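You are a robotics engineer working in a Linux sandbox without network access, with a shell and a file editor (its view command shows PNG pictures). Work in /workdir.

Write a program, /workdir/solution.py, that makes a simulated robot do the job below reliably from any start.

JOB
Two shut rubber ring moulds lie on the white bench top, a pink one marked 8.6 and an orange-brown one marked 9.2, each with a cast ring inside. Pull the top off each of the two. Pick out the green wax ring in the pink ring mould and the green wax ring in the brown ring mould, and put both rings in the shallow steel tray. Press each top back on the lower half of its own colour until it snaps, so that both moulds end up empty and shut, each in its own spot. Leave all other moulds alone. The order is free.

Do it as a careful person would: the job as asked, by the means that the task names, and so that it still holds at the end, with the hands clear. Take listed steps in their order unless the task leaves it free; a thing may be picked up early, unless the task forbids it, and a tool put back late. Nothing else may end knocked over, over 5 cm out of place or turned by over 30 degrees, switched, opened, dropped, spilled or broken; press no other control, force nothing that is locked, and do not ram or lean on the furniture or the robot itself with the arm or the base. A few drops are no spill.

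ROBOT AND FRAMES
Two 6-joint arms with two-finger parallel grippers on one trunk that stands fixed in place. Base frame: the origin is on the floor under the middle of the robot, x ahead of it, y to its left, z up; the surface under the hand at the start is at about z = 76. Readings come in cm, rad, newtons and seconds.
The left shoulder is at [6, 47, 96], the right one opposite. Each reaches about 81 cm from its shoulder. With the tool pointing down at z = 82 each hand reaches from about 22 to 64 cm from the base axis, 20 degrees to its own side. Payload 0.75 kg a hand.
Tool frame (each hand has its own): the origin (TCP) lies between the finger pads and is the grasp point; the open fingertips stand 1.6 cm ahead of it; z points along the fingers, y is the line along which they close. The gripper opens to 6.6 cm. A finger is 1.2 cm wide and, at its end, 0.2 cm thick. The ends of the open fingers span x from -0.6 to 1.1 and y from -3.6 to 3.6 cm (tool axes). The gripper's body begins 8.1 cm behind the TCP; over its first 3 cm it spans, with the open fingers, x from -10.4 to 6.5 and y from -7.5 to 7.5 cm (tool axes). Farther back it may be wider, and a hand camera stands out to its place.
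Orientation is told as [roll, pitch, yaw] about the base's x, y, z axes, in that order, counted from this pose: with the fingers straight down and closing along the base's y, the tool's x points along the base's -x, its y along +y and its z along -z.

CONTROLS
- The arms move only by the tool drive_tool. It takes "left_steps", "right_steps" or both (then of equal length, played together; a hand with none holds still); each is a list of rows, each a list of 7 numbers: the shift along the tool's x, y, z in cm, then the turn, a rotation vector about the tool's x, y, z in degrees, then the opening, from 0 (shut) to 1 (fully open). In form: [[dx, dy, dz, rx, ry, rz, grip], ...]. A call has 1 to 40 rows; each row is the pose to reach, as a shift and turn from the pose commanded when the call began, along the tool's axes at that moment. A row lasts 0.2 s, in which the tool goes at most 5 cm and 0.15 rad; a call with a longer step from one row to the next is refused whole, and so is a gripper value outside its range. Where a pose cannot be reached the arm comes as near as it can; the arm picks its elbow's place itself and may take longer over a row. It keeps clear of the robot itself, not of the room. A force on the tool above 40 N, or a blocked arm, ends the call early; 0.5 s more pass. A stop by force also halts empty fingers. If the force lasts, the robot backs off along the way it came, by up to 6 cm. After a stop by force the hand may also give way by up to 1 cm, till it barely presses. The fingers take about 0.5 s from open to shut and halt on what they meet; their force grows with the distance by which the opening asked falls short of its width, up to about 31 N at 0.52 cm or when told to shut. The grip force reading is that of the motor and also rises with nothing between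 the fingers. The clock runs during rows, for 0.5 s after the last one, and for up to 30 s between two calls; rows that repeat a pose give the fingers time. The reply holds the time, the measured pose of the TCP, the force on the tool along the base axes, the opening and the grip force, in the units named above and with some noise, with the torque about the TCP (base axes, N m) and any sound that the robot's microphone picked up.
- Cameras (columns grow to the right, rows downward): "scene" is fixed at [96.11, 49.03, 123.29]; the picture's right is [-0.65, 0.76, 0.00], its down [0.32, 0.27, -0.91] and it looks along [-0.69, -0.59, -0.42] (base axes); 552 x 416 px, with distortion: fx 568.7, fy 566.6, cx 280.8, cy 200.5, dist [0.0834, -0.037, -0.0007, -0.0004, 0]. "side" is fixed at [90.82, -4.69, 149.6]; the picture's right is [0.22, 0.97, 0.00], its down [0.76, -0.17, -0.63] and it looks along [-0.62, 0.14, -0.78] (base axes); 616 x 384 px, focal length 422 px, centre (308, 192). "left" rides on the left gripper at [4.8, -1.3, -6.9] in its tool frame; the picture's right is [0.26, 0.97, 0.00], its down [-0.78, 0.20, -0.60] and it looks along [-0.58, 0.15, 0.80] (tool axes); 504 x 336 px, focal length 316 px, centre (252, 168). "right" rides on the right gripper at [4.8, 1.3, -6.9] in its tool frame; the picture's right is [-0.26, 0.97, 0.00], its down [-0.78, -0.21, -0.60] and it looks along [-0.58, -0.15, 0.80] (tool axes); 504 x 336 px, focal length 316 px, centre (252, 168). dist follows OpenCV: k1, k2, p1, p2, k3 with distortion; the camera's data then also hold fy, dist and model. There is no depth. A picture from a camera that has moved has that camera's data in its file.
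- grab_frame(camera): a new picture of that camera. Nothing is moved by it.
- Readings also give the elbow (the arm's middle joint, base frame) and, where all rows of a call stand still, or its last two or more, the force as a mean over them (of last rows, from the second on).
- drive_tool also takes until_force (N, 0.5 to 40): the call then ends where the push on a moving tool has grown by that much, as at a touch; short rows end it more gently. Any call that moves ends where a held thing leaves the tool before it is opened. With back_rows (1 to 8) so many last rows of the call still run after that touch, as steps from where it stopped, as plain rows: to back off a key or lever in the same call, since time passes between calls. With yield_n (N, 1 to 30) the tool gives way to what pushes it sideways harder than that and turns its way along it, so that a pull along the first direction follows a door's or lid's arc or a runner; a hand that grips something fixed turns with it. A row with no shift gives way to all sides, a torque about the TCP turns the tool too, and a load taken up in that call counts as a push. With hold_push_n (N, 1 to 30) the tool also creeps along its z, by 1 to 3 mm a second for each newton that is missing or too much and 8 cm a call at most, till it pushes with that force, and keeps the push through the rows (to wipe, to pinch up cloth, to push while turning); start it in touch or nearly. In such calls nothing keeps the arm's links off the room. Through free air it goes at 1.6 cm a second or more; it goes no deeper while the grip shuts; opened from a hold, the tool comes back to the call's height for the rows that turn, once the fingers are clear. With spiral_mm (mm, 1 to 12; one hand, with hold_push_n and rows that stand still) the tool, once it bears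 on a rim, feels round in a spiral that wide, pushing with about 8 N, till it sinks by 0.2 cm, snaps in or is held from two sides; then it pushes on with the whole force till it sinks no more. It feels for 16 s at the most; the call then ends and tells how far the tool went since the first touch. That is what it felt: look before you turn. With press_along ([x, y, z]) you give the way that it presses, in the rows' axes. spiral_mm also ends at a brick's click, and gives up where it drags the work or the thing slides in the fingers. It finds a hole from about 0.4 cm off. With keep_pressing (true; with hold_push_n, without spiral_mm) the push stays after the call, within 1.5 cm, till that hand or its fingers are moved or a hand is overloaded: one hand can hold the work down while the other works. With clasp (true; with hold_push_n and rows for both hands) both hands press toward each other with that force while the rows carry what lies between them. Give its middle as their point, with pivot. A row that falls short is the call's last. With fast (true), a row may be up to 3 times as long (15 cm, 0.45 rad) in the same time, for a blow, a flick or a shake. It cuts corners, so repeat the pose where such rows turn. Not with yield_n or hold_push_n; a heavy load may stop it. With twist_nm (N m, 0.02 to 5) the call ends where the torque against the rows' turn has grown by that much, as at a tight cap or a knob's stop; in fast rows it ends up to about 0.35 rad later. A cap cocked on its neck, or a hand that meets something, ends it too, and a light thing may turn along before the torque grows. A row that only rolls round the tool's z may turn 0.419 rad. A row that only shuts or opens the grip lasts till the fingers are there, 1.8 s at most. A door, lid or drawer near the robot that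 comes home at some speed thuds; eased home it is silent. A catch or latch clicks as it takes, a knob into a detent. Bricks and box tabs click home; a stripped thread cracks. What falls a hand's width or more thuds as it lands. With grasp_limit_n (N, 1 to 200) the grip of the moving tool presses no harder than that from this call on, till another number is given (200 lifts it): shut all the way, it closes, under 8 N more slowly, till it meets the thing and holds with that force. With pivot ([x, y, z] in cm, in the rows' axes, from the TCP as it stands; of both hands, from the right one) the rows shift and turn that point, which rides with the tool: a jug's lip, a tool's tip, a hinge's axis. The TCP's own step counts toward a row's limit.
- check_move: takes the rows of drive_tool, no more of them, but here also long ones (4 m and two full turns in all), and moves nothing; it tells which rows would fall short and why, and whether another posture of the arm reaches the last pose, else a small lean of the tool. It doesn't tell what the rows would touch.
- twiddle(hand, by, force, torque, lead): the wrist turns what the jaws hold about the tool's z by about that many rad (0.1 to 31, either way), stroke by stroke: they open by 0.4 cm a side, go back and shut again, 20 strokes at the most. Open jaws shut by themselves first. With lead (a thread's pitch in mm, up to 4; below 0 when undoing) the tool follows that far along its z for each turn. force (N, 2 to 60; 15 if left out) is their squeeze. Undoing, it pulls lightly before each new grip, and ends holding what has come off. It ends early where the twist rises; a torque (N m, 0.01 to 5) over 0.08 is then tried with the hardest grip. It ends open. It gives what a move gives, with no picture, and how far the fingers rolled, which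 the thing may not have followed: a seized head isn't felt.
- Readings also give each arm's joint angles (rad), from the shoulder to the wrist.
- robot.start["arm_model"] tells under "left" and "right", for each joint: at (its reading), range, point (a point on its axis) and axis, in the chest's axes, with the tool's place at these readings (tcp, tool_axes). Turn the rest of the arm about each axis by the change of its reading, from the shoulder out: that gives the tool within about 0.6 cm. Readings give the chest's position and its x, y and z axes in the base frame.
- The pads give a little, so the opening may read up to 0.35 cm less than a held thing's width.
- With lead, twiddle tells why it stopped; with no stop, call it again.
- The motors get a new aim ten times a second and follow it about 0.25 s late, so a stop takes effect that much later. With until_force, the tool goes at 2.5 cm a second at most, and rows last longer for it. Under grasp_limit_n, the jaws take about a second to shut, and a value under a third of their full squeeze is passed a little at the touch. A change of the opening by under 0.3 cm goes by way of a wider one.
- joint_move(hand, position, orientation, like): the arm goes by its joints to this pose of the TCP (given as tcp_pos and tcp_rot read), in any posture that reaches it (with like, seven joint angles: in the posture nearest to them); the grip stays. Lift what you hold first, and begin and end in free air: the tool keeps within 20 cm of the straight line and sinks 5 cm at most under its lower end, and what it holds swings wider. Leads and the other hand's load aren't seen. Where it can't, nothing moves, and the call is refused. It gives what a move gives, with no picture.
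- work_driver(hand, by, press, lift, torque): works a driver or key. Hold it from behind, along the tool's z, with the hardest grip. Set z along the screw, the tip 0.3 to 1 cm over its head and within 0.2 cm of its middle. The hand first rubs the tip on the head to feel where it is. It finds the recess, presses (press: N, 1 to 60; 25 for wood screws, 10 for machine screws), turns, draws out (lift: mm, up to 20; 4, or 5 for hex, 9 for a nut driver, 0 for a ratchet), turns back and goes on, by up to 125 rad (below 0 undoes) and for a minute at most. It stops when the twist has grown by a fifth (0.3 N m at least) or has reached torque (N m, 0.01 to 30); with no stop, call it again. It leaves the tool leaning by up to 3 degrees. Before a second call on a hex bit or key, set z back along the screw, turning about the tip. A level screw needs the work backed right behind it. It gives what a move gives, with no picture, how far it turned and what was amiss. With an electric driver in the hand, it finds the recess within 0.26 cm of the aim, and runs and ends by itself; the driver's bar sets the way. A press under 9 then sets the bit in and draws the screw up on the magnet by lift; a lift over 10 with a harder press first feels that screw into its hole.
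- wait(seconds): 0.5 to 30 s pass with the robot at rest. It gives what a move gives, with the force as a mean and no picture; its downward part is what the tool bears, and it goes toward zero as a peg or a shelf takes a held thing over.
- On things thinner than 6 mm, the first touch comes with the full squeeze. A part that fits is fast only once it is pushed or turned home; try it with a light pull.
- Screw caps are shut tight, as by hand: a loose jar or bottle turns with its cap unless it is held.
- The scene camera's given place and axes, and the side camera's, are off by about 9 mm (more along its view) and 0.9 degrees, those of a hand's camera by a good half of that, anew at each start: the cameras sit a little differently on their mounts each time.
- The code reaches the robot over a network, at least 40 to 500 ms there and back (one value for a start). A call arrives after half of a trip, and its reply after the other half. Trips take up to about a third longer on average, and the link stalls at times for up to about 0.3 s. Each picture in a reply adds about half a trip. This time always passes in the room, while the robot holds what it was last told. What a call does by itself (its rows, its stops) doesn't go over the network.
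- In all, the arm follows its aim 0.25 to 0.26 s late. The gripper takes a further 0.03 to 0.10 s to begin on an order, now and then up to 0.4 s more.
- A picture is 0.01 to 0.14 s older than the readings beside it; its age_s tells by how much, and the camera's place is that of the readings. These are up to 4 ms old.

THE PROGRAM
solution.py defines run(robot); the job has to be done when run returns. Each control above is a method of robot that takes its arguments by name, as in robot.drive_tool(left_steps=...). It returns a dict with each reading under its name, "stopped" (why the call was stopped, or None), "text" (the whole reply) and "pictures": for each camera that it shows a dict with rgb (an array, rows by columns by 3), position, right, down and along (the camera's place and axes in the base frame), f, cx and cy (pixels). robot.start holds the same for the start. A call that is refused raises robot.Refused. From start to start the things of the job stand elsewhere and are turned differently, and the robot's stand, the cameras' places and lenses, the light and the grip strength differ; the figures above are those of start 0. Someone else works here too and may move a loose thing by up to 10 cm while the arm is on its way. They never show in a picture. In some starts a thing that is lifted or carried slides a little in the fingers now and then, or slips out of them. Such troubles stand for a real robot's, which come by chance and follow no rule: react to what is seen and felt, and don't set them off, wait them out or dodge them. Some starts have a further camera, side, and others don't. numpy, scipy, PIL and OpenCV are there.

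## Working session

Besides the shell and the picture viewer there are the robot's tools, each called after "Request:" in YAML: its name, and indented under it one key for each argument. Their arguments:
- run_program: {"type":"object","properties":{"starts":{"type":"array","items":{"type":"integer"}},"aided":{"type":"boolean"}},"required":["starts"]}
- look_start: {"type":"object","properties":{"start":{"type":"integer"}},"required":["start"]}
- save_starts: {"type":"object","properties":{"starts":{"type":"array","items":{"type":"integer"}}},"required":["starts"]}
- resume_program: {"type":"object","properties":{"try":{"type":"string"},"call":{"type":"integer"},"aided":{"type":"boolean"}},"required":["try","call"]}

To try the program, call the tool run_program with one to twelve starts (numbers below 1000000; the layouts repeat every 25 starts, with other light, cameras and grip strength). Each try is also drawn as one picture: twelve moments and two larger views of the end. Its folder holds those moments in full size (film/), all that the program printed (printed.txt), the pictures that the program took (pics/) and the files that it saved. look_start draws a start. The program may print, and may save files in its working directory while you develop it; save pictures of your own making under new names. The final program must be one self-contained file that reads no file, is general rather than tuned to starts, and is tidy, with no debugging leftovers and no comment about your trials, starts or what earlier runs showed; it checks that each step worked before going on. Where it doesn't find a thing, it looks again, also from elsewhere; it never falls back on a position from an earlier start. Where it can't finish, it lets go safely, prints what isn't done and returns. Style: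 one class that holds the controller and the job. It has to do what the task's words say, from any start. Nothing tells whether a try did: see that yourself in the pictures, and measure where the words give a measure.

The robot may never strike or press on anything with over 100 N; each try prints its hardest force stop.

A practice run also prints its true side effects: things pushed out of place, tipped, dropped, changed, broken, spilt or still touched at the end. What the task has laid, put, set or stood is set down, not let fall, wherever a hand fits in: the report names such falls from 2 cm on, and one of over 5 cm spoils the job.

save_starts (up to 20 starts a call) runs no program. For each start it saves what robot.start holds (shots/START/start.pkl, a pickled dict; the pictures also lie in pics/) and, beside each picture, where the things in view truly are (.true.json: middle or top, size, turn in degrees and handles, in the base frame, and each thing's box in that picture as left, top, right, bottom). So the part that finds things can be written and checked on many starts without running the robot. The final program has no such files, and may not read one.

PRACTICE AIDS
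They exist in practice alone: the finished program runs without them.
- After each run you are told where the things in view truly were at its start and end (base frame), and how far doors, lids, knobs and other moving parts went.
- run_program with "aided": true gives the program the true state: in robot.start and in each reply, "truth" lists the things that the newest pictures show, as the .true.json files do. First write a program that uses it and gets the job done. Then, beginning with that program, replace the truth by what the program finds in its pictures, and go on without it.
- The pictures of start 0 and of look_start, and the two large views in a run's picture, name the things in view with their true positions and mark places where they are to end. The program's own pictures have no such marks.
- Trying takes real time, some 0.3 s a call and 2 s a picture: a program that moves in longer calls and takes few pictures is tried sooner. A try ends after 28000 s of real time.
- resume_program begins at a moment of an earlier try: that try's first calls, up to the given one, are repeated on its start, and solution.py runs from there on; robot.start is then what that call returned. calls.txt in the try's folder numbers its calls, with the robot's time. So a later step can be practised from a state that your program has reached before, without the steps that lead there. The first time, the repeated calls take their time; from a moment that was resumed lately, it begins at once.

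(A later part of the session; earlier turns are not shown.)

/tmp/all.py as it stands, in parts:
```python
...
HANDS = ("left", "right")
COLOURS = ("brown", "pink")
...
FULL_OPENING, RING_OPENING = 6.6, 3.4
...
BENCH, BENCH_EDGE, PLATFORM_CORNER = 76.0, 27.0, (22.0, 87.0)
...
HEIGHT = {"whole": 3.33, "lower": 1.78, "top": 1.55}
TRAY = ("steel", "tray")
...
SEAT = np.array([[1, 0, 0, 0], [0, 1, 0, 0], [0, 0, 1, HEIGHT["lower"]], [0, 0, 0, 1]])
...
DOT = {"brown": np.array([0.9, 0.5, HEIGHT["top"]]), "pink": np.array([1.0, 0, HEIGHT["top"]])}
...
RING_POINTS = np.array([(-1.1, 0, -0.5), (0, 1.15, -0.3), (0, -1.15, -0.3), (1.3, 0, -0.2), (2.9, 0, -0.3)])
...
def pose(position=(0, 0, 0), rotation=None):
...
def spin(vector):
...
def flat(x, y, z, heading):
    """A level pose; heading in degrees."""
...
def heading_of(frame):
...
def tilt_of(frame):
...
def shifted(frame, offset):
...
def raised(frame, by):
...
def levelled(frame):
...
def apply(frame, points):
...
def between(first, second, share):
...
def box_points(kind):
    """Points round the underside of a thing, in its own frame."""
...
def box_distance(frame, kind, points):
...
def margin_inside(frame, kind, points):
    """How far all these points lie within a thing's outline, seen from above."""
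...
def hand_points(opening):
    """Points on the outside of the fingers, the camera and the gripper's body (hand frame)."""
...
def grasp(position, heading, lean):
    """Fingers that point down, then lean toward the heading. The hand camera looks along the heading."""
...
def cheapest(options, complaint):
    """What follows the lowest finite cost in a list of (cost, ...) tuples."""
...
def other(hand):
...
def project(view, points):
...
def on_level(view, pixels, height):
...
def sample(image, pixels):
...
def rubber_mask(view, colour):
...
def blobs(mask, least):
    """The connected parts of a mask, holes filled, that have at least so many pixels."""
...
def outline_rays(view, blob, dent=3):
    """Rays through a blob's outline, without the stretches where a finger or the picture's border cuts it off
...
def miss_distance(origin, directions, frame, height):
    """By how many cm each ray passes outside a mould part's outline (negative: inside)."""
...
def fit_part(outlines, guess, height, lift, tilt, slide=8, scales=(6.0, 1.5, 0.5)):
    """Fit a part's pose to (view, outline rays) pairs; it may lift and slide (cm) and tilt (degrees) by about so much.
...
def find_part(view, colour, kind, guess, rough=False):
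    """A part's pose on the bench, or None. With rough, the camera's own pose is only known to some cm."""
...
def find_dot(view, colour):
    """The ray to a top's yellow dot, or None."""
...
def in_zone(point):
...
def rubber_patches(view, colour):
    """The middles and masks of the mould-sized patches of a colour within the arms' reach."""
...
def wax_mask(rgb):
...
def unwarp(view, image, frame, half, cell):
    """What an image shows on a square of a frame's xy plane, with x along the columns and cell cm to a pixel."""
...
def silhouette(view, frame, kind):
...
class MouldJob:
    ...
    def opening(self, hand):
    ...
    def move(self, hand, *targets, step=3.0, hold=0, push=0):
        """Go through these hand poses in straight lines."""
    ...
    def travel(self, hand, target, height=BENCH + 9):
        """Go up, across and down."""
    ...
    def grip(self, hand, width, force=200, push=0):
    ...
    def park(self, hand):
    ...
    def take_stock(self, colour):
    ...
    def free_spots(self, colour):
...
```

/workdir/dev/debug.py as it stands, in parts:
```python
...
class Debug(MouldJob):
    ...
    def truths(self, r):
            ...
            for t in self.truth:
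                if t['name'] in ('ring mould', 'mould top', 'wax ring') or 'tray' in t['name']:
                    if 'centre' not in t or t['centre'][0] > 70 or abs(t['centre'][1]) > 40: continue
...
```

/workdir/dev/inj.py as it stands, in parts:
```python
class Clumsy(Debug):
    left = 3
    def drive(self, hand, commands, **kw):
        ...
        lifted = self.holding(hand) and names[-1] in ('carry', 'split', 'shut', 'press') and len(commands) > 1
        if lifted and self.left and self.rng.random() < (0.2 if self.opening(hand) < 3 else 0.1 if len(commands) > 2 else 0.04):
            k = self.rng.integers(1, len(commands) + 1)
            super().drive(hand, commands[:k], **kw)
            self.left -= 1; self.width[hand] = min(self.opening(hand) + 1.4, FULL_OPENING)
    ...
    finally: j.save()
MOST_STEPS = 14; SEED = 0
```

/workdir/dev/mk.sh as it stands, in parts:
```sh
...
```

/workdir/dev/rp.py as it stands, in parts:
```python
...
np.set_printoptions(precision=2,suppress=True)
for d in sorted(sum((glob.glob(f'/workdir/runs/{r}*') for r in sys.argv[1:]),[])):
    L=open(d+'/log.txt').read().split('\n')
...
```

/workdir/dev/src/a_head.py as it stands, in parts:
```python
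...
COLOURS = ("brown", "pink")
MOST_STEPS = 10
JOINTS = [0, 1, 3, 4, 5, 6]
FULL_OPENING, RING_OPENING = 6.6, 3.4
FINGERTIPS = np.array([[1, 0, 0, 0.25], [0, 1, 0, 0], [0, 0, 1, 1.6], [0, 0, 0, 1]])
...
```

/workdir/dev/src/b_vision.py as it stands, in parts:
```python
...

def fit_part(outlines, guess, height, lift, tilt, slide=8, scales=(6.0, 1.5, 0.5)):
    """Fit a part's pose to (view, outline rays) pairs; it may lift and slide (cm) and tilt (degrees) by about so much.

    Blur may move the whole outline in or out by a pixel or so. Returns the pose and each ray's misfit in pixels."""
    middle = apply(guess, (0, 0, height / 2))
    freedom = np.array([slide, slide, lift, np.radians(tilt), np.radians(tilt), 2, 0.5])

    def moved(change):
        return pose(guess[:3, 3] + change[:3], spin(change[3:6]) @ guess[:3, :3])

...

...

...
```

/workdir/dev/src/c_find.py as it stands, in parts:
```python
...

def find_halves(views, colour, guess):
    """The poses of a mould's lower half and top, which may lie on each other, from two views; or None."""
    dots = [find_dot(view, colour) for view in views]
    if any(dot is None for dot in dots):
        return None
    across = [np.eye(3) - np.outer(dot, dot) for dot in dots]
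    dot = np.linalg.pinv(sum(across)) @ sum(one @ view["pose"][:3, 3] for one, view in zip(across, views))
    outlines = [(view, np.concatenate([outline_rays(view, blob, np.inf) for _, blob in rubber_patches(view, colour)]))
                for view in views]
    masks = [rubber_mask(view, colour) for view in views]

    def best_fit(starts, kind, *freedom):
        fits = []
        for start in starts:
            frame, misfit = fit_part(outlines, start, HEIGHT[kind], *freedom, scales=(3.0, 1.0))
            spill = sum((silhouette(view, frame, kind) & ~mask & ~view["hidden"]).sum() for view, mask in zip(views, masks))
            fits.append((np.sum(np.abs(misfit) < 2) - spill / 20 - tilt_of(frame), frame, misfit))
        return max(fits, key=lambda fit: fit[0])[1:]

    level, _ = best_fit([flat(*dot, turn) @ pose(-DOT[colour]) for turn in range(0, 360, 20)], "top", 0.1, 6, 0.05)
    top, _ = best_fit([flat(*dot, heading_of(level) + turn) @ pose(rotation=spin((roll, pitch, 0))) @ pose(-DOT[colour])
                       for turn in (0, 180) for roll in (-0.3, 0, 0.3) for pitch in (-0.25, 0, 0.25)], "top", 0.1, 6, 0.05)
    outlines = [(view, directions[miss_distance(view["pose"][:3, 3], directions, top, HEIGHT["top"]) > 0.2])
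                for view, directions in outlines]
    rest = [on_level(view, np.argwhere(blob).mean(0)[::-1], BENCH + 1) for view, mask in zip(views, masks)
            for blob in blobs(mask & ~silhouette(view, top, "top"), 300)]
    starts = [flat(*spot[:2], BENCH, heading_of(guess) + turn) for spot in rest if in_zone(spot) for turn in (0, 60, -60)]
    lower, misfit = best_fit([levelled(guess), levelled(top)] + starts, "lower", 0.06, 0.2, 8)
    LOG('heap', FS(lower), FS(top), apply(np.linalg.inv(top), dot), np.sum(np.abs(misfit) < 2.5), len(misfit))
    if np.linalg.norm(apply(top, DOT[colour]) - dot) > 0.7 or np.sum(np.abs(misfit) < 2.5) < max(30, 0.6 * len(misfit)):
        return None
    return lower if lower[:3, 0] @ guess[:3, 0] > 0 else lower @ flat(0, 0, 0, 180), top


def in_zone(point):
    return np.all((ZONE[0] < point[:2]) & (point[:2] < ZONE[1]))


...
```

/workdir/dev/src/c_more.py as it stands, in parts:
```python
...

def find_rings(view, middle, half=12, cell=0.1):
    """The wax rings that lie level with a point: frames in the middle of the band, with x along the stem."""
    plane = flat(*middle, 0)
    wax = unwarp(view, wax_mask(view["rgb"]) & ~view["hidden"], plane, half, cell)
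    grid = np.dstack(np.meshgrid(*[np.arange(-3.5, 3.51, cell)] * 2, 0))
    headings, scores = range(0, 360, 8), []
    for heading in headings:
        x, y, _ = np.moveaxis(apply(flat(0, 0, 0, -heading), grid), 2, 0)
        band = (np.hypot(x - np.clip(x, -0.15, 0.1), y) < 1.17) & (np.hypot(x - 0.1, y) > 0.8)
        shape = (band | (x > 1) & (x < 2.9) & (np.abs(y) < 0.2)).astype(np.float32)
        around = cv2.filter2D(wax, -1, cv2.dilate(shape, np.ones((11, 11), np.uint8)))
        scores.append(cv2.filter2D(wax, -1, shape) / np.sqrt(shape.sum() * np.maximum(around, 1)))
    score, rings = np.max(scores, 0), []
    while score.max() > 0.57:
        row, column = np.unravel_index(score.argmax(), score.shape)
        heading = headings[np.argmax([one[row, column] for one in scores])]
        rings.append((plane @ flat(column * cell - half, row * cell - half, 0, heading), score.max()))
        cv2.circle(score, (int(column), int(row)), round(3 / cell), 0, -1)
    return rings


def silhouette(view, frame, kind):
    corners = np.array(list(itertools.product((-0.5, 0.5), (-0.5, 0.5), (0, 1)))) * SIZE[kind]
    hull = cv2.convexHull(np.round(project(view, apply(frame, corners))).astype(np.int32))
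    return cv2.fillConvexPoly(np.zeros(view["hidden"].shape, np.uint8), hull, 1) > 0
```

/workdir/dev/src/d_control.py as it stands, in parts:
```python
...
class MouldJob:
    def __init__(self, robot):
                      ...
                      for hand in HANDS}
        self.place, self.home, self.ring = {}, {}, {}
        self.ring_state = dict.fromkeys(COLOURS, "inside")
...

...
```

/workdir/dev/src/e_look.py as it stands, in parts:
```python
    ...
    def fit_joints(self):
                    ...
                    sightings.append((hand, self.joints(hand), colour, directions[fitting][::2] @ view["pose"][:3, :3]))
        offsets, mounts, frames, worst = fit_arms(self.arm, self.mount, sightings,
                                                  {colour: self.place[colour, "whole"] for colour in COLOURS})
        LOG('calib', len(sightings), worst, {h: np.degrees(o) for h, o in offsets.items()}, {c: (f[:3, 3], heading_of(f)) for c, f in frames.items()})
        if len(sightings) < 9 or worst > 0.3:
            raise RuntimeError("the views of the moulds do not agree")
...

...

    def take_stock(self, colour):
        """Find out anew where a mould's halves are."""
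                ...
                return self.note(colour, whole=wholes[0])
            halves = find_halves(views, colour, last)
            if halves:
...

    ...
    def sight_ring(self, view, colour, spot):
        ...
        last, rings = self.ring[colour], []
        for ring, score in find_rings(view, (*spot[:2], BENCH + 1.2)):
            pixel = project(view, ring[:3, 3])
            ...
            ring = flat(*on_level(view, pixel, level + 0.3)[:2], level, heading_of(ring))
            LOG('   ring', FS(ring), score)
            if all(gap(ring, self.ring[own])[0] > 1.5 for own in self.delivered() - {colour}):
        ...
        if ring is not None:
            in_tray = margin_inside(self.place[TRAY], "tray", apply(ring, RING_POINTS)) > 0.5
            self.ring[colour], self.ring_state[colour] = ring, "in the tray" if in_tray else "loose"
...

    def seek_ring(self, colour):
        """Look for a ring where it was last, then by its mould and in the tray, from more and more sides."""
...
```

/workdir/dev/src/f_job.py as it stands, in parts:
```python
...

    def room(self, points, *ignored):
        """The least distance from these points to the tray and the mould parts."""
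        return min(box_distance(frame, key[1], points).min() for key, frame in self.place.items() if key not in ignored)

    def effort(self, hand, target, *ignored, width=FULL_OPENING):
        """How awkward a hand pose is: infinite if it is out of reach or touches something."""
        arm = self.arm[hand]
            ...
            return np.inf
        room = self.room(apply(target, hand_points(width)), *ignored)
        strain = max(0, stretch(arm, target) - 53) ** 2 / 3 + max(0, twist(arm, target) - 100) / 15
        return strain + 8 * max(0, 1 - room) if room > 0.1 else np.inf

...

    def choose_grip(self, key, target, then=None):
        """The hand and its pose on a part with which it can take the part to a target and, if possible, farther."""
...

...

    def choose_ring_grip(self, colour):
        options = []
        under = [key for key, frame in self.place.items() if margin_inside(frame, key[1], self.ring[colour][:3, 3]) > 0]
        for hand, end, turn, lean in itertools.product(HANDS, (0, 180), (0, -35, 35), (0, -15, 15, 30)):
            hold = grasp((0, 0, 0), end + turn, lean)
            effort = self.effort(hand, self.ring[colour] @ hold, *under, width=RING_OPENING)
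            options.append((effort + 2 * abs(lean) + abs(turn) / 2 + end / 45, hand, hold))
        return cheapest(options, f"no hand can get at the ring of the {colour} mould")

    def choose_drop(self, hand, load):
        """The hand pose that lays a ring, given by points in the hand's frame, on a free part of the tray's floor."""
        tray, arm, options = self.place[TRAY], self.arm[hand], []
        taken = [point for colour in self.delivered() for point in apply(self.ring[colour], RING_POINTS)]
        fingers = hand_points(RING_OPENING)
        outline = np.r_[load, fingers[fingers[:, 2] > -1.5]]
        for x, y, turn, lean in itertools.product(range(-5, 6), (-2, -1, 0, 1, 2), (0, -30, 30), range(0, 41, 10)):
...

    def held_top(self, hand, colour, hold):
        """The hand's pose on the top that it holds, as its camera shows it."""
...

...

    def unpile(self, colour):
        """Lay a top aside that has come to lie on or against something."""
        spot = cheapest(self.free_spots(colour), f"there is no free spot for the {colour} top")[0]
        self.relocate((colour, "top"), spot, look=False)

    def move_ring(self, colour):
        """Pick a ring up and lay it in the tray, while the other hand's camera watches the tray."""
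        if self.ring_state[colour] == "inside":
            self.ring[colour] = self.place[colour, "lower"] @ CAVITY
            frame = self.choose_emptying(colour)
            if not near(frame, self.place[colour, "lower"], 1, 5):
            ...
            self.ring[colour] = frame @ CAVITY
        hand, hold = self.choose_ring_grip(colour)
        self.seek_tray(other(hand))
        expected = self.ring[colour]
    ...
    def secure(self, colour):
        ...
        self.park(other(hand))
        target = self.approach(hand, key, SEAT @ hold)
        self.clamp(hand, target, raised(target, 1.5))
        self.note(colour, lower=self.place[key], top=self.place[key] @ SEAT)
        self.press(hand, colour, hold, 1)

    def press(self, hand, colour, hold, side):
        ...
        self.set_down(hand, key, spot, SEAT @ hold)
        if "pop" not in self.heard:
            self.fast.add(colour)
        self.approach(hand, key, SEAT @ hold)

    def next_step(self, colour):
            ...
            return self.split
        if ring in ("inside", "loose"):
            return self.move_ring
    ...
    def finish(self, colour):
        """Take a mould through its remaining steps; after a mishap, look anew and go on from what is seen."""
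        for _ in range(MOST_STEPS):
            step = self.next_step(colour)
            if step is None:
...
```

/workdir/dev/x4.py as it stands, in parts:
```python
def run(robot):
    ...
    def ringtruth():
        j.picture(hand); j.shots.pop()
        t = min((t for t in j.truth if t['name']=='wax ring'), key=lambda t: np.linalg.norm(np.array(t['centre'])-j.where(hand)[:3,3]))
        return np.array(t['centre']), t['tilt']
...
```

```bash
cd /workdir/dev; cat > /tmp/e.py <<'EOF'
from ed import *
sub(B,"slide=8, scales=(6.0, 1.5, 0.5)):","slide=8, scales=(6.0, 1.5, 0.5), pivot=(0, 0, 0)):")
sub(B,"    middle = apply(guess, (0, 0, height / 2))\n","    middle, pivot = apply(guess, [(0, 0, height / 2), pivot])\n")
sub(B,"return pose(guess[:3, 3] + change[:3], spin(change[3:6]) @ guess[:3, :3])","return pose(pivot + change[:3], spin(change[3:6])) @ shifted(guess, -pivot)")
redef(C,'find_halves','''
def find_halves(views, colour, guess):
    """The poses of a mould's lower half and top, which may lie on each other, from two views; or None."""
    dots = [find_dot(view, colour) for view in views]
    if any(dot is None for dot in dots):
        return None
    across = [np.eye(3) - np.outer(dot, dot) for dot in dots]
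    dot = np.linalg.pinv(sum(across)) @ sum(one @ view["pose"][:3, 3] for one, view in zip(across, views))
    outlines = [(view, np.concatenate([outline_rays(view, blob, np.inf) for _, blob in rubber_patches(view, colour)]))
                for view in views]
    masks = [rubber_mask(view, colour) for view in views]

    def best_fit(starts, kind, *freedom, pivot=(0, 0, 0)):
        fits = []
        for start in starts:
            frame, misfit = fit_part(outlines, start, HEIGHT[kind], *freedom, scales=(3.0, 1.0), pivot=pivot)
            spill = sum((silhouette(view, frame, kind) & ~mask & ~view["hidden"]).sum() for view, mask in zip(views, masks))
            hovering = min(abs(apply(frame, box_points(kind))[:, 2].min() - BENCH), 1)
            fits.append((np.sum(np.abs(misfit) < 2) - spill / 20 - hovering * tilt_of(frame), frame, misfit))
        LOG2(sorted([(round(f[0]),FS(f[1])) for f in fits],reverse=True)[:8])
        return max(fits, key=lambda fit: fit[0])[1:]

    leans = (0, 0, 0), (0.7, 0, 0), (-0.7, 0, 0), (0, 0.4, 0), (0, -0.4, 0)
    starts = [flat(*dot, heading_of(guess) + turn) @ pose(rotation=spin(lean)) @ pose(-DOT[colour])
              for turn in range(0, 360, 30) for lean in leans]
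    top, _ = best_fit(starts, "top", 0.08, 15, 0.05, pivot=DOT[colour])
    outlines = [(view, directions[miss_distance(view["pose"][:3, 3], directions, top, HEIGHT["top"]) > 0.2])
                for view, directions in outlines]
    rest = [on_level(view, np.argwhere(blob).mean(0)[::-1], BENCH + 1) for view, mask in zip(views, masks)
            for blob in blobs(mask & ~silhouette(view, top, "top"), 300)]
    starts = [flat(*spot[:2], BENCH, heading_of(guess) + turn) for spot in rest if in_zone(spot) for turn in (0, 60, -60)]
    lower, misfit = best_fit([levelled(guess), levelled(top)] + starts, "lower", 0.06, 0.2, 8)
    LOG('heap', FS(lower), FS(top), apply(np.linalg.inv(top), dot), np.sum(np.abs(misfit) < 2.5), len(misfit))
    if np.linalg.norm(apply(top, DOT[colour]) - dot) > 0.7 or np.sum(np.abs(misfit) < 2.5) < max(30, 0.6 * len(misfit)):
        return None
    return lower if lower[:3, 0] @ guess[:3, 0] > 0 else lower @ flat(0, 0, 0, 180), top
''')
EOF
PYTHONPATH=. python3 /tmp/e.py; cat > t17.py <<'EOF'
from lib import *
import lib,time
from multiprocessing import Pool
def job(d):
    out=[]; lib.LOG=lambda *a: out.append(' '.join(map(str,a))); lib.LOG2=(lambda a: out.append('\n'.join(map(str,a)))) if V else (lambda a:None)
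    S=shots(d); 
    for i in range(2,len(S)):
        a,b=S[i-1],S[i]
        if all('take_stock' in s['tag'] for s in (a,b)) and abs(a['hand'][2,3]-b['hand'][2,3])<3 and max(a['hand'][2,3],b['hand'][2,3])<94:
            vs=[sview(a),sview(b)]
            c=min(COLOURS,key=lambda c:min([np.linalg.norm(project(vs[0],f[:3,3])-(252,110)) for k,f in a['place'].items() if k[0]==c]))
            g=a['place'].get((c,'whole'),a['place'].get((c,'lower')))
            if all(find_part(v,c,'whole',g) is not None for v in vs): continue
            n=len(out); t=time.process_time(); r=find_halves(vs,c,g)
            if len(out)==n: out.append('no dot')
            T=min((t for t in a['truth'] if t['name']=='mould top'),key=lambda t:np.linalg.norm(t['centre']-g[:3,3]))
            out[-1]=f"{d[-12:]} {i} "+out[-1][5:]+f" {'ok' if r else 'NO'} T {T['centre']} {T['yaw']+90} {T['tilt']} {time.process_time()-t:.0f}s"
    return out
V='v' in sys.argv
ds=[d.split('/')[-1] for r in sys.argv[1:] for d in sorted(glob.glob(f'/workdir/runs/{r}*'))]
with Pool(4) as p:
    for o in p.map(job,ds):
        for l in o: print(' '.join(l.split(' ')).replace('  ',' '))
EOF
nproc; OMP_NUM_THREADS=1 python3 t17.py 022 021 017_start104
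```

```text
2
022_start0 20 [40.3  0.2 75.98] h90.5 t0.1 [32.58 2.5 76.3 ] h90.3 t1.0 [0.94 0.49 1.45] 537 664 ok T [32.0, 2.4, 76.8] 90.0 0 10s
022_start0 26 [40.18 0.24 76.01] h90.5 t0.1 [32.56 2.5 76.35] h90.4 t1.8 [0.89 0.48 1.42] 538 544 ok T [32.0, 2.4, 76.8] 90.0 0 8s
022_start102 20 [39.21 -0.54 76.01] h89.9 t0.1 [31.34 1.98 76.24] h89.0 t0.3 [0.99 0.49 1.54] 522 523 ok T [31.8, 2.0, 76.8] 89.0 0 8s
022_start14 25 [41.8 -4.77 76.1 ] h119.3 t0.0 [ 36.27 -10.71 76.18] h121.0 t4.8 [0.98 0.49 1.5 ] 452 466 ok T [35.9, -10.7, 76.8] 121.0 0 6s
022_start14 43 [42.5  8.43 76.07] h45.0 t0.0 [38.26 15.87 76.13] h45.4 t2.2 [ 0.99 -0.01 1.48] 439 448 ok T [37.9, 16.2, 76.8] 46.0 0 5s
022_start6 18 [39.87 -5.02 76.04] h90.3 t0.0 [35.76 -2.79 77.1 ] h88.4 t22.3 [0.95 0.59 1.52] 152 243 ok T [35.6, -2.8, 77.7] 87.0 24 6s
022_start6 23 [39.93 -5.11 75.95] h88.5 t0.0 [31.85 -2.88 76.09] h87.9 t1.4 [0.94 0.49 1.46] 413 498 ok T [32.0, -2.9, 76.8] 88.0 0 7s
022_start7 38 [39.98 13.75 76.03] h45.3 t0.0 [38.73 15.81 77.91] h44.6 t48.1 [0.97 0.06 1.55] 146 147 ok T [38.2, 16.0, 78.4] 44.0 47 5s
022_start7 41 [39.95 13.78 76.07] h45.5 t0.0 [38.68 15.84 77.97] h44.4 t47.2 [0.99 0.09 1.5 ] 221 227 ok T [38.2, 16.0, 78.4] 44.0 47 6s
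022_start7 44 [39.93 13.73 76.09] h45.5 t0.0 [38.7 15.79 78.01] h44.8 t45.5 [0.98 0.06 1.56] 202 202 ok T [38.2, 16.0, 78.4] 44.0 47 4s
022_start7 53 [39.97 13.75 76.03] h45.4 t0.0 [38.72 15.81 77.91] h44.6 t48.3 [0.96 0.04 1.59] 143 144 ok T [38.2, 16.0, 78.4] 44.0 47 5s
022_start7 56 [39.94 13.75 76.1 ] h45.4 t0.0 [38.67 15.8 78.06] h44.4 t47.0 [0.97 0.07 1.53] 219 225 ok T [38.2, 16.0, 78.4] 44.0 47 6s
022_start7 59 [39.96 13.73 76.07] h45.4 t0.0 [38.71 15.81 77.96] h44.8 t46.1 [0.98 0.09 1.53] 203 203 ok T [38.2, 16.0, 78.4] 44.0 47 5s
022_start7 64 [39.96 13.75 76.06] h45.2 t0.0 [38.7 15.81 78. ] h44.7 t48.1 [0.95 0.03 1.6 ] 141 143 ok T [38.2, 16.0, 78.4] 44.0 47 5s
022_start7 67 [39.95 13.74 76.04] h45.5 t0.0 [38.7 15.81 77.93] h44.5 t47.0 [0.97 0.08 1.51] 220 226 ok T [38.2, 16.0, 78.4] 44.0 47 5s
022_start7 70 [39.92 13.75 76.06] h45.5 t0.0 [38.69 15.82 77.94] h45.1 t46.0 [0.98 0.11 1.52] 203 203 ok T [38.2, 16.0, 78.4] 44.0 47 4s
022_start9 42 [40.2 9.1 76.1] h45.7 t0.0 [38.86 11.67 77.71] h46.4 t37.8 [0.98 0.07 1.52] 245 252 ok T [38.3, 11.9, 78.1] 46.0 36 5s
022_start9 45 [40.24 9.07 76.06] h45.7 t0.0 [38.7 11.91 77.52] h46.1 t34.6 [0.99 0.06 1.5 ] 265 271 ok T [38.1, 12.1, 78.0] 46.0 32 6s
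022_start9 48 [40.25 9.06 76.05] h46.2 t0.0 [37.68 13.36 77.11] h39.6 t22.1 [0.93 0.03 1.61] 145 148 ok T [37.2, 13.5, 77.6] 39.0 21 4s
021_start118 33 [41.02 12.99 76.08] h44.4 t0.0 [36.79 20.68 76.19] h44.3 t1.8 [ 0.98 -0.  1.48] 427 436 ok T [35.6, 21.3, 76.8] 45.0 0 5s
21_start1250 31 [40.62 13.93 76.04] h45.9 t0.0 [38.08 19.12 76.13] h49.8 t1.5 [0.98 0.01 1.5 ] 140 245 NO T [37.6, 19.2, 76.8] 49.0 0 5s
21_start1250 34 [40.63 13.91 76.05] h45.4 t0.0 [38.03 19.16 76.14] h49.2 t1.3 [0.97 0.01 1.6 ] 193 286 ok T [37.6, 19.2, 76.8] 49.0 0 5s
21_start5613 37 [39.96 13.34 76.11] h44.3 t0.0 [35.48 20.1 76.23] h47.7 t3.4 [1.01 0.02 1.5 ] 431 441 ok T [35.2, 20.4, 76.8] 48.0 0 6s
```

```bash
cd /workdir; awk '/STEP brown secure/{c++} c>=1' runs/022_start13/log.txt | cut -c1-175 | grep -v "settle" | sed -n 1,62p | sed 's/finish\///'
```

```text
STEP brown secure
CHECKPOINT c148 239.1 call 148
244.0 secure/approach/travel left [39.66 -0.13 84.99] [ 89. -26.] err [-0.   -0.03  0.22] 0.4 F[16.2, -16.2, -3.5] o 6.61  
   picture 32 left
   sight brown whole [39.71  0.09 76.02] h89.6 t0.0
247.9 grip left (0,) -> 4.94 gf 33.1 at [39.63  0.39 78.35] 
      T ring mould [39.7, 0.2, 77.0] yaw 1.0 tilt 0 z [76.0, 78.1]
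249.2 stay left 6 at [39.62  0.42 78.35] F[3.1, -4.2, 0.5] 
      T ring mould [39.7, 0.3, 77.0] yaw 1.0 tilt 0 z [76.0, 78.0]
      T mould top [39.7, 0.3, 78.5] yaw 0.0 tilt 0 z [77.8, 79.3]
250.5 stay left 10 at [39.61  0.48 78.36] F[2.5, -4.8, 3.6] 
      T ring mould [39.6, 0.3, 77.0] yaw 1.0 tilt 0 z [76.0, 78.0]
      T mould top [39.6, 0.3, 78.5] yaw 0.0 tilt 0 z [77.7, 79.3]
251.8 stay left 14 at [39.55  0.59 78.34] F[14.3, -17.3, 7.4] 
      T ring mould [39.6, 0.4, 77.0] yaw 1.0 tilt 0 z [76.0, 78.1]
      T mould top [39.6, 0.4, 78.5] yaw 1.0 tilt 0 z [77.7, 79.3]
253.1 stay left 18 at [39.52  0.72 78.34] F[7.6, -12.6, 11.0] 
      T ring mould [39.5, 0.5, 77.0] yaw 1.0 tilt 0 z [76.0, 78.0]
      T mould top [39.5, 0.5, 78.5] yaw 0.0 tilt 0 z [77.7, 79.3]
254.6 secure/press left [39.52  0.72 79.44] [ 90. -24.] err [-0.09  0.22 -0.19] 0.6 F[-0.8, 0.0, -9.7] o 4.94  
      T ring mould [39.5, 0.8, 77.9] yaw 0.0 tilt 0 z [76.9, 79.0]
      T mould top [39.5, 0.8, 79.4] yaw 0.0 tilt 0 z [78.6, 80.2]
255.8 secure/press left [37.02  0.74 79.43] [ 90. -24.] err [-0.01  0.11 -0.15] 0.2 F[14.8, -15.9, -8.2] o 4.94  
      T ring mould [37.1, 0.6, 78.0] yaw 1.0 tilt 0 z [77.0, 79.0]
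      T mould top [37.1, 0.6, 79.5] yaw 0.0 tilt 0 z [78.7, 80.3]
   picture 33 left
   lower in view 8249 0.0
257.0 secure/press/set_down/carry left [37.02  0.85 79.27] [ 90. -24.] err [ 0.02 -0.03  0.05] 0.2 F[3.1, -5.9, -2.0] o 4.94  
      T ring mould [37.1, 0.6, 78.0] yaw 0.0 tilt 0 z [77.0, 79.1]
258.1 secure/press/set_down/carry left [39.94  0.01 79.27] [ 89. -26.] err [-0.04  0.13 -0.24] 0.6 F[-14.0, 14.0, 1.2] o 4.94  
      T ring mould [39.9, -0.1, 77.7] yaw 0.0 tilt 1 z [76.6, 78.8]
      T mould top [39.9, 0.0, 79.2] yaw 0.0 tilt 1 z [78.4, 80.1]
259.1 secure/press/set_down left [39.94  0.01 78.35] [ 89. -26.] err [-0.05  0.07  0.07] 0.4 F[0.4, 1.0, 7.9] o 4.94  
      T ring mould [39.9, -0.1, 77.1] yaw 0.0 tilt 1 z [76.0, 78.2]
      T mould top [39.9, -0.1, 78.6] yaw 0.0 tilt 1 z [77.7, 79.5]
260.4 stay left 0 at [39.88  0.06 78.45] F[9.6, -8.6, -1.2] pop
      T ring mould [39.9, -0.1, 77.0] yaw 0.0 tilt 0 z [76.0, 78.0]
      T mould top [39.9, -0.1, 78.6] yaw 0.0 tilt 1 z [77.8, 79.5]
261.7 grip left (6.6,) -> 6.56 gf 0.0 at [39.88  0.06 78.45] 
      T mould top [39.9, -0.1, 78.7] yaw 0.0 tilt 0 z [77.9, 79.4]
263.0 secure/press/set_down/release left [39.88  0.06 82.45] [ 89. -26.] err [ 0.03 -0.05  0.15] 0.2 F[-1.4, 1.9, -8.7] o 6.56  
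264.5 secure/press/approach/travel left [39.94 -0.39 84.96] [ 89. -26.] err [ 0.03 -0.05  0.17] 0.4 F[-2.4, 2.0, -7.8] o 6.56  
   picture 34 left
   sight brown whole [39.88 -0.27 76.04] h88.8 t0.0
STEP brown secure
CHECKPOINT c168 264.5 call 168
266.3 secure/approach/travel left [39.87 -0.47 84.99] [ 89. -26.] err [-0.04  0.   -0.32] 0.3 F[-14.2, 16.6, 0.1] o 6.56  
   picture 35 left
   sight brown whole [39.9  -0.25 76.03] h88.9 t0.0
270.1 grip left (0,) -> 4.95 gf 33.0 at [39.91  0.01 78.41] 
      T mould top [39.9, -0.1, 78.6] yaw 0.0 tilt 0 z [77.8, 79.4]
271.4 stay left 6 at [39.86  0.09 78.37] F[-5.8, 5.0, 2.0] 
      T mould top [39.9, 0.0, 78.6] yaw -1.0 tilt 1 z [77.8, 79.4]
272.7 stay left 10 at [39.79  0.26 78.3 ] F[0.4, -3.0, 4.0] snap
      T ring mould [39.8, 0.2, 77.0] yaw 0.0 tilt 0 z [76.0, 78.0]
      T mould top [39.8, 0.2, 78.5] yaw -1.0 tilt 0 z [77.7, 79.4]
273.9 secure/press left [39.79  0.26 79.4 ] [ 88. -25.] err [-0.01  0.2  -0.11] 0.4 F[-1.1, 0.6, -9.0] o 4.95  
      T ring mould [39.8, 0.4, 78.0] yaw -1.0 tilt 1 z [77.0, 79.1]
      T mould top [39.8, 0.4, 79.5] yaw -1.0 tilt 1 z [78.7, 80.4]
275.2 secure/press left [37.29  0.33 79.39] [ 88. -25.] err [-0.02  0.03 -0.08] 0.2 F[14.9, -15.5, -7.7] o 4.95  
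      T ring mould [37.3, 0.3, 78.0] yaw 0.0 tilt 0 z [77.0, 79.1]
      T mould top [37.3, 0.3, 79.6] yaw -1.0 tilt 0 z [78.7, 80.4]
```

```bash
cd /workdir/dev; sed -i '/LOG2(/d' src/c_find.py; cat > /tmp/e.py <<'EOF'
from ed import *
redef(F,'room','''
    def room(self, points, *ignored):
        """The least distance from these points to the tray and the mould parts."""
        return min((box_distance(frame, key[1], points).min() for key, frame in self.place.items()
                    if key not in ignored), default=np.inf)
''')
sub(F,'''        room = self.room(apply(target, hand_points(width)), *ignored)
''','''        points = apply(target, hand_points(width))
        room = self.room(points, *ignored) if points[:, 2].min() > BENCH - 0.4 else 0
''')
redef(F,'choose_ring_grip','''
    def choose_ring_grip(self, colour):
        """The hand and its pose on a ring, with the fingertips free and the fingers as upright as can be."""
        ring, options = self.ring[colour], []
        under = [key for key, frame in self.place.items() if margin_inside(frame, key[1], ring[:3, 3]) > 0]
        fingers = hand_points(RING_OPENING)
        for hand, end, turn, lean in itertools.product(HANDS, (0, 180), (0, -25, 25, -45, 45), (0, -15, 15, 30)):
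            hold = grasp((0, 0, 0), end + turn, lean)
            tips, ends = (apply(ring @ hold, fingers[fingers[:, 2] >= -back]) for back in (0, 2))
            if self.room(tips, *under) > 0.05:
                room = margin_inside(self.place[TRAY], "tray", ends) if TRAY in under else self.room(ends, *under)
                cost = self.effort(hand, ring @ hold, *self.place) + 40 * max(0, 0.6 - room)
                options.append((cost + 2 * abs(lean) + abs(turn) / 3 + end / 45, hand, hold))
        return cheapest(options, f"no hand can get at the ring of the {colour} mould")
''')
redef(F,'unpile','''
    def unpile(self, colour):
        """Lay a top aside that has come to lie on or against something."""
        key = colour, "top"
        spot = cheapest(self.free_spots(colour), f"there is no free spot for the {colour} top")[0]
        if min(self.grips(key, spot), key=lambda option: option[0])[0] < np.inf:
            self.relocate(key, spot, look=False)
        else:
            self.shove(key)
''')
redef(F,'choose_grip','''
    def grips(self, key, target, then=None):
        """Hands and their poses on a part, each with the cost of taking it to a target and, if possible, farther."""
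        for hand, end, lean, along in itertools.product(HANDS, (0, 180), (-26, -10, 10, 25), (0.2, -1.6, 1.6, -2.7, 2.7)):
            hold = flat(0, 0, 0, end) @ grasp((along, 0, 0.72), 0, lean)
            effort = max(self.effort(hand, frame @ hold, key) for frame in (self.place[key], target))
            if then is not None and self.effort(hand, then @ hold, key) == np.inf:
                effort += 8
            yield effort + (lean + 26) / 5 + 3 * abs(along), hand, hold

    def choose_grip(self, key, target, then=None):
        return cheapest(self.grips(key, target, then), f"no hand can move the {key[0]} mould's {key[1]} part")

    def choose_shove(self, key):
        """The hand that can push a top lengthwise into the open, and its poses before and after."""
        middle, options = levelled(self.place[key] @ pose((0, 0, HEIGHT["top"] / 2))), []
        for hand, way, end, lean in itertools.product(HANDS, (-1, 1), (0, 180), (0, -20, 20)):
            first, last = (middle @ grasp((way * x, 0, 0.5), end, lean) for x in (-5.5, 2.8))
            room = self.room(apply(middle @ pose((7 * way, 0, 0)), box_points("top")), key, (key[0], "lower"))
            cost = self.effort(hand, first, width=SHOVE_OPENING) + self.effort(hand, last, key, width=SHOVE_OPENING)
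            if last[0, 3] > BENCH_EDGE + 6:
                options.append((cost + abs(lean) / 4 + 10 * max(0, 2 - room) + last[0, 3], hand, first, last))
        return cheapest(options, f"no hand can get at the {key[0]} top")
''')
sub(A,"FULL_OPENING, RING_OPENING = 6.6, 3.4","FULL_OPENING, RING_OPENING, SHOVE_OPENING = 6.6, 3.4, 1.2")
sub(F,'''    def held_top(''','''    def shove(self, key):
        hand, first, last = self.choose_shove(key)
        self.park(other(hand))
        self.travel(hand, raised(first, 4))
        self.grip(hand, SHOVE_OPENING)
        self.move(hand, first, last, step=1)
        self.move(hand, raised(between(last, first, 0.15), 0.5), raised(between(last, first, 0.15), 5), step=1.5)
        self.grip(hand, FULL_OPENING)
        self.take_stock(key[0])

    def held_top(''')
sub(F,'''        if "pop" not in self.heard:
            self.fast.add(colour)
        self.approach(hand, key, SEAT @ hold)
''','''        self.approach(hand, key, SEAT @ hold)
        if "pop" not in self.heard:
            self.fast.add(colour)
''')
sub(E,'apply(ring, RING_POINTS)) > 0.5','apply(ring, RING_POINTS)) > 0.9')
sub(F,'''        if ring in ("inside", "loose"):''','''        if ring == "inside" or ring == "loose" and self.picks[colour] < MOST_PICKS:''')
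sub(F,'''        hand, hold = self.choose_ring_grip(colour)
''','''        self.picks[colour] += 1
        hand, hold = self.choose_ring_grip(colour)
''')
sub(F,'''        for _ in range(MOST_STEPS):
''','''        self.picks[colour] = 0
        for _ in range(MOST_STEPS):
''')
sub(A,"MOST_STEPS = 10","MOST_STEPS, MOST_PICKS = 12, 4")
sub(D,"self.place, self.home, self.ring = {}, {}, {}","self.place, self.home, self.ring, self.picks = {}, {}, {}, {}")
sub(E,'''        offsets, mounts, frames, worst = fit_arms''','''        if len(sightings) < 8:
            raise RuntimeError("the moulds are not seen where they were")
        offsets, mounts, frames, worst = fit_arms''')
sub(E,"if len(sightings) < 9 or worst > 0.3:","if worst > 0.3:")
EOF
PYTHONPATH=. python3 /tmp/e.py; grep -E "   ring |^tray" ../runs/022_start0/log.txt | sed -n 1,20p; grep -B1 CHECKPOINT ../runs/022_start7/log.txt | grep -v "^--" | paste - -
```

```text
tray [57.4  -0.49 76.  ] h174.0 t0.0 0.6490505
   ring [40.44  0.46 77.78] h88.0 t0.0 0.7165251
   ring [40.24  0.54 77.78] h96.0 t0.0 0.73136705
tray [57.77 -0.73 76.  ] h174.0 t0.0 0.5146277
   ring [40.3   0.58 77.78] h88.0 t0.0 0.7007045
   ring [53.3  -2.44 76.3 ] h-56.0 t0.0 0.78359574
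tray [57.57 -0.71 76.  ] h174.0 t0.0 0.5095943
   ring [40.59 13.61 77.78] h48.0 t0.0 0.75006163
tray [57.18 -0.66 76.  ] h174.0 t0.0 0.44283754
   ring [60.11 -1.52 76.3 ] h-48.0 t0.0 0.8354451
   ring [53.11 -2.25 76.3 ] h-56.0 t0.0 0.8296736
tray [57.18 -0.66 76.  ] h174.0 t0.0 0.5762242
   ring [53.13 -2.31 76.3 ] h-56.0 t0.0 0.8014574
   ring [60.18 -1.58 76.3 ] h-48.0 t0.0 0.80096155
   ring [66.49 10.47 76.  ] h88.0 t0.0 0.7345385
   ring [53.01 -2.23 76.3 ] h-56.0 t0.0 0.82334375
   ring [60.11 -1.5  76.3 ] h-48.0 t0.0 0.822993
STEP brown split	CHECKPOINT c32 56.9 call 32
STEP brown move_ring	CHECKPOINT c57 94.9 call 57
STEP brown shut	CHECKPOINT c82 130.6 call 82
STEP pink split	CHECKPOINT c115 166.2 call 115
STEP pink split	CHECKPOINT c126 182.8 call 126
STEP pink move_ring	CHECKPOINT c152 224.5 call 152
STEP pink shut	CHECKPOINT c176 261.4 call 176
STEP pink shut	CHECKPOINT c247 392.8 call 247
```

```bash
cd /workdir/dev; cat > t18.py <<'EOF'
from lib import *
import re
for d in sorted(glob.glob('/workdir/runs/02[12]*')):
    out=[]
    for l in open(d+'/log.txt'):
        if l.startswith('   picture'): n=l.split()[1]
        m=re.match(r'\s*(tray|ring) \[([^]]*)\] h(\S+) t\S+ (\S+)',l)
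        if m:
            f=flat(*map(float,m[2].split()),float(m[3]))
            if m[1]=='tray': t=f
            elif f[2,3]<77:
                g=margin_inside(t,'tray',apply(f,RING_POINTS)); out.append(f"{g:.1f}"+(f"(pic{n} {float(m[4]):.2f} {f[:2,3]})" if g<0 else ''))
    print(d[-12:],*out)
EOF
python3 t18.py
```

```text
021_start118 3.6 3.5 0.5 3.7 1.4 -5.6(pic45 0.59 [66.58  9.83]) 0.5 3.2 0.7 2.6
021_start124 4.0 -6.1(pic19 0.61 [66.63  9.84]) 2.9 3.9 3.9 2.9 3.0 3.9
21_start1250 2.4 2.3 2.1 2.2 2.3 2.2 2.1
21_start2376 3.6 2.9 2.9 3.4 3.2 3.2 3.0
21_start3407 2.3 2.3 3.4 2.5 2.3 3.5
21_start4509 3.0 3.3 1.9 2.4 3.3 2.3 3.3
21_start5613 3.9 3.1 3.7 3.5 3.5
21_start6714 2.8 3.9 2.8 2.7 3.8 4.0 3.0
s/022_start0 1.1 2.8 1.3 1.2 2.8 -9.4(pic56 0.73 [66.49 10.47]) 1.3 2.8
s/022_start1 3.4 2.7 3.2 3.4 3.1 2.9 3.3
022_start102 3.5 3.7 3.3 -7.5(pic34 0.59 [65.08 10.63]) 3.2 3.7 4.0 3.2 -9.6(pic53 0.59 [65.2  10.39])
/022_start13 3.8 4.0 3.6 3.9 4.0
/022_start14 2.9 4.3 3.0 2.4 3.9 4.0 2.9
s/022_start6 3.4 3.0 2.5 2.8 3.3 3.3
s/022_start7 2.5 2.4 2.2 2.3 2.3
s/022_start9 3.0 3.8 2.8 2.6 1.9 2.9 2.1 2.8
```

```bash
cd /workdir/dev; cat > t19.py <<'EOF'
from lib import *
ims=[]
for r,i,p in (('021_start118',45,(66.6,9.8)),('021_start124',19,(66.6,9.8)),('022_start0',56,(66.5,10.5)),('022_start102',34,(65.1,10.6)),('022_start0',56,(53,-2.3)),('022_start0',56,(60.2,-1.6))):
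    s=shots(r)[i]; v=sview(s); u=project(v,np.array([*p,76.3]))
    a=cv2.getRectSubPix(s['pic']['rgb'][:,:,::-1].copy(),(80,80),tuple(map(float,u)))
    w=unwarp(v,wax_mask(v['rgb'])&~v['hidden'],flat(*p,76.3,0),4,0.1)
    ims.append(np.vstack([cv2.resize(a,(200,200)),cv2.cvtColor(cv2.resize((w*255).astype(np.uint8),(200,200)),8)]))
cv2.imwrite('../view/s.png',np.hstack(ims))
EOF
python3 t19.py
```

```text
(no output)
```

View /workdir/view/s.png

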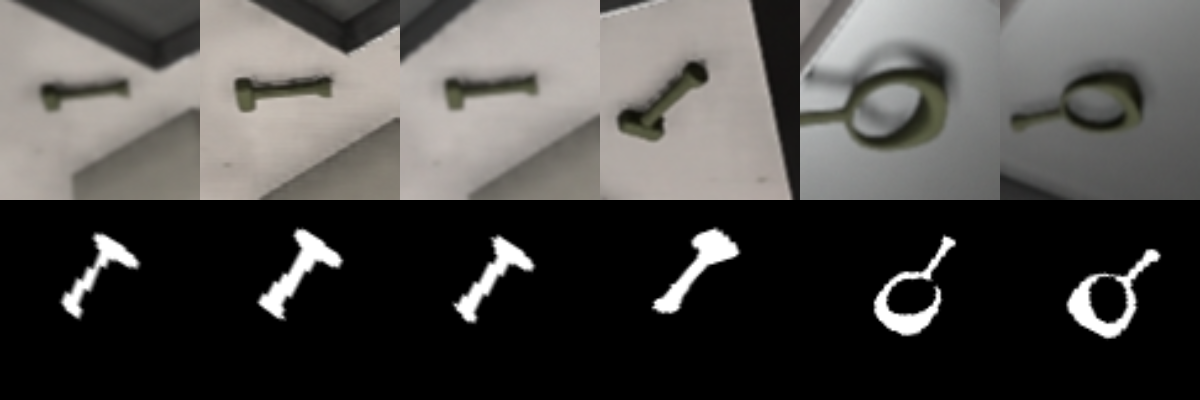

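```bash
cd /workdir/dev; cat > /tmp/e.py <<'EOF'
from ed import *
redef(M,'find_rings','''
def find_rings(view, middle, half=12, cell=0.1):
    """The wax rings that lie level with a point: frames in the middle of the band, with x along the stem."""
    plane, mask = flat(*middle, 0), wax_mask(view["rgb"]) & ~view["hidden"]
    wax = unwarp(view, mask, plane, half, cell)
    grid = np.dstack(np.meshgrid(*[np.arange(-3.5, 3.51, cell)] * 2, 0))
    headings, scores = range(0, 360, 8), []
    for heading in headings:
        x, y, _ = np.moveaxis(apply(flat(0, 0, 0, -heading), grid), 2, 0)
        band = (np.hypot(x - np.clip(x, -0.15, 0.1), y) < 1.17) & (np.hypot(x - 0.1, y) > 0.8)
        shape = (band | (x > 1) & (x < 2.9) & (np.abs(y) < 0.2)).astype(np.float32)
        within, around = (cv2.filter2D(wax, -1, kernel, borderType=cv2.BORDER_CONSTANT)
                          for kernel in (shape, cv2.dilate(shape, np.ones((11, 11), np.uint8))))
        scores.append(within / np.sqrt(shape.sum() * np.maximum(around, 1)))
    spokes = [np.outer(np.linspace(0.6, 1.6, 11), flat(0, 0, 0, heading)[:3, 0]) for heading in headings]
    score, rings = np.max(scores, 0), []
    while score.max() > 0.5:
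        row, column = np.unravel_index(score.argmax(), score.shape)
        heading = headings[np.argmax([one[row, column] for one in scores])]
        ring = plane @ flat(column * cell - half, row * cell - half, 0, heading)
        closed = np.mean(sample(mask, project(view, apply(ring, spokes))).max(1) > 0.5)
        LOG('   cand', FS(ring), score.max(), closed)
        if closed > 0.8:
            rings.append(ring)
        cv2.circle(score, (int(column), int(row)), round(2 / cell), 0, -1)
    return rings
''')
sub(E,"for ring, score in find_rings(","for ring in find_rings(")
sub(E,"LOG('   ring', FS(ring), score)","LOG('   ring', FS(ring), 0)")
sub(E,'apply(ring, RING_POINTS)) > 0.9','apply(ring, RING_POINTS)) > 1.4')
EOF
PYTHONPATH=. python3 /tmp/e.py; cat > t20.py <<'EOF'
from lib import *
import lib
R=[];Fa=[]
for d in sorted(glob.glob('/workdir/runs/02[12]*')+glob.glob('/workdir/runs/018*')):
    for i,s in enumerate(shots(d.split('/')[-1])):
        if 'seek_ring' not in s['tag']: continue
        c=[]; lib.LOG=lambda *a:c.append(a)
        find_rings(sview(s),(*s['place'][TRAY][:2,3],76.6),half=15)
        T=[np.array(t['centre'][:2]) for t in s['truth'] if t['name']=='wax ring']
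        for _,f,sc,cl in c:
            p=np.array(f[1:f.index(']')].split(),float)[:2]
            (R if any(np.linalg.norm(p-t)<2.6 for t in T) else Fa).append((round(float(cl),2),round(float(sc),2),d[-12:],i,p))
print(len(R),len(Fa))
for x in sorted(R,key=lambda x:x[0])[:14]: print(x)
print()
for x in sorted(Fa,key=lambda x:-x[0])[:8]: print(x)
EOF
python3 t20.py
```

```text
261 58
(0.36, 0.52, '021_start118', 49, array([53.07, -0.07]))
(0.4, 0.52, '/022_start13', 48, array([52.1 , -1.12]))
(0.42, 0.5, '018_start104', 44, array([56.55,  3.48]))
(0.42, 0.53, '018_start104', 55, array([56.55,  3.48]))
(0.42, 0.53, '018_start120', 19, array([56.5 ,  1.38]))
(0.42, 0.53, '21_start5613', 52, array([52.09, -1.15]))
(0.42, 0.51, '022_start102', 21, array([54.72,  3.23]))
(0.42, 0.51, 's/022_start6', 28, array([53.02, -4.63]))
(0.42, 0.5, 's/022_start9', 24, array([52.79,  2.31]))
(0.44, 0.53, '018_start104', 19, array([56.55,  3.48]))
(0.44, 0.51, '018_start115', 47, array([54.1 , -3.39]))
(0.44, 0.52, '018_start117', 19, array([56.54,  2.55]))
(0.44, 0.51, '018_start117', 32, array([56.44,  2.55]))
(0.44, 0.51, '018_start118', 34, array([52.67,  1.93]))

(0.6, 0.52, '018_start120', 49, array([66.17,  9.29]))
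(0.6, 0.53, '21_start5613', 19, array([66.16,  9.28]))
(0.58, 0.55, '021_start118', 34, array([66.57,  8.53]))
(0.58, 0.53, '21_start5613', 48, array([66.29,  9.35]))
(0.56, 0.52, '018_start111', 20, array([67.07,  9.74]))
(0.56, 0.51, '018_start111', 33, array([67.11,  9.65]))
(0.56, 0.51, '018_start111', 48, array([67.12,  9.62]))
(0.56, 0.52, '018_start115', 43, array([65.8 ,  5.01]))
```

```bash
cd /workdir/dev; sed -i 's/^for x in sorted(R,key.*/print(np.histogram([x[0] for x in R],np.arange(0.3,1.05,0.05))[0]); [print(x) for x in sorted(R,key=lambda x:x[0]) if x[0]<0.9 and (x[1]>0.58 or x[0]>0.6)]/; /^for x in sorted(Fa/d' t20.py; python3 t20.py | cut -c1-90 | head -30
```

```text
261 58
[ 0  1 30 29  4  2  2  6  5  7  2  8 11 27]
(0.53, 0.59, '018_start115', 47, array([52.2 , -4.19]))
(0.56, 0.61, 's/022_start7', 50, array([52.65,  0.08]))
(0.6, 0.61, 's/022_start6', 41, array([51.66, -6.44]))
(0.67, 0.59, '018_start118', 48, array([53.17,  0.03]))
(0.67, 0.63, '018_start122', 50, array([53.46,  6.7 ]))
(0.69, 0.65, '018_start118', 38, array([53.27, -0.07]))
(0.69, 0.61, '018_start118', 39, array([53.17,  0.03]))
(0.69, 0.65, '018_start118', 47, array([53.17,  0.03]))
(0.69, 0.61, '018_start118', 68, array([53.17,  0.03]))
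(0.71, 0.65, '018_start118', 67, array([53.27,  0.03]))
(0.71, 0.57, '018_start120', 49, array([55.57,  2.69]))
(0.71, 0.66, '021_start124', 47, array([53.75, -1.21]))
(0.73, 0.66, '018_start115', 32, array([52.2 , -4.39]))
(0.73, 0.72, '018_start118', 43, array([53.27, -0.27]))
(0.76, 0.63, '018_start122', 19, array([53.47,  6.71]))
(0.76, 0.68, '018_start122', 39, array([53.57,  6.81]))
(0.78, 0.75, '018_start111', 48, array([55.42,  0.22]))
(0.78, 0.73, '018_start118', 52, array([53.27, -0.17]))
(0.78, 0.69, '018_start122', 54, array([53.56,  6.8 ]))
(0.78, 0.66, '021_start124', 32, array([53.79, -1.12]))
(0.78, 0.66, 's/022_start1', 47, array([51.61, -0.33]))
(0.8, 0.72, '018_start118', 72, array([53.37, -0.17]))
(0.84, 0.64, '021_start118', 45, array([54.67,  8.83]))
(0.87, 0.66, '018_start122', 34, array([53.47,  6.81]))
(0.87, 0.74, '21_start2376', 32, array([51.83,  5.97]))
(0.89, 0.68, '018_start118', 34, array([41.87, 12.43]))
(0.89, 0.72, '018_start122', 34, array([41.97, 15.21]))
(0.89, 0.72, '018_start123', 43, array([55.8 ,  5.35]))
```

```bash
cd /workdir/dev; sed -i "/LOG('   cand'/d; s/while score.max() > 0.5:/while score.max() > 0.57:/; s/if closed > 0.8:/if closed > 0.66:/" src/c_more.py
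python3 - <<'EOF'
s=open('inj.py').read()
s=s.replace("self.rng.random() < (0.2 if self.opening(hand) < 3 else 0.1 if len(commands) > 2 else 0.04):","self.rng.random() < (0.45 if names[-1] == 'carry' and 'relocate' not in c and 'press' not in c and np.linalg.norm((commands[-1]-self.command[hand])[:2,3]) > 2.5 else 0.01):")
s=s.replace("""            k = self.rng.integers(1, len(commands) + 1)
""","""            k = self.rng.integers(1, int(len(commands) * 0.8) + 2)
            commands = commands[:k-1] + [between(([self.command[hand]] + commands)[k-1], commands[k-1], self.rng.random())]
""")
s=s.replace("left = 3","left = 4").replace("SEED = 0","SEED = 1")
open('inj.py','w').write(s)
EOF
cd ..; sh dev/mk.sh inj
```

```text
(no output)
```

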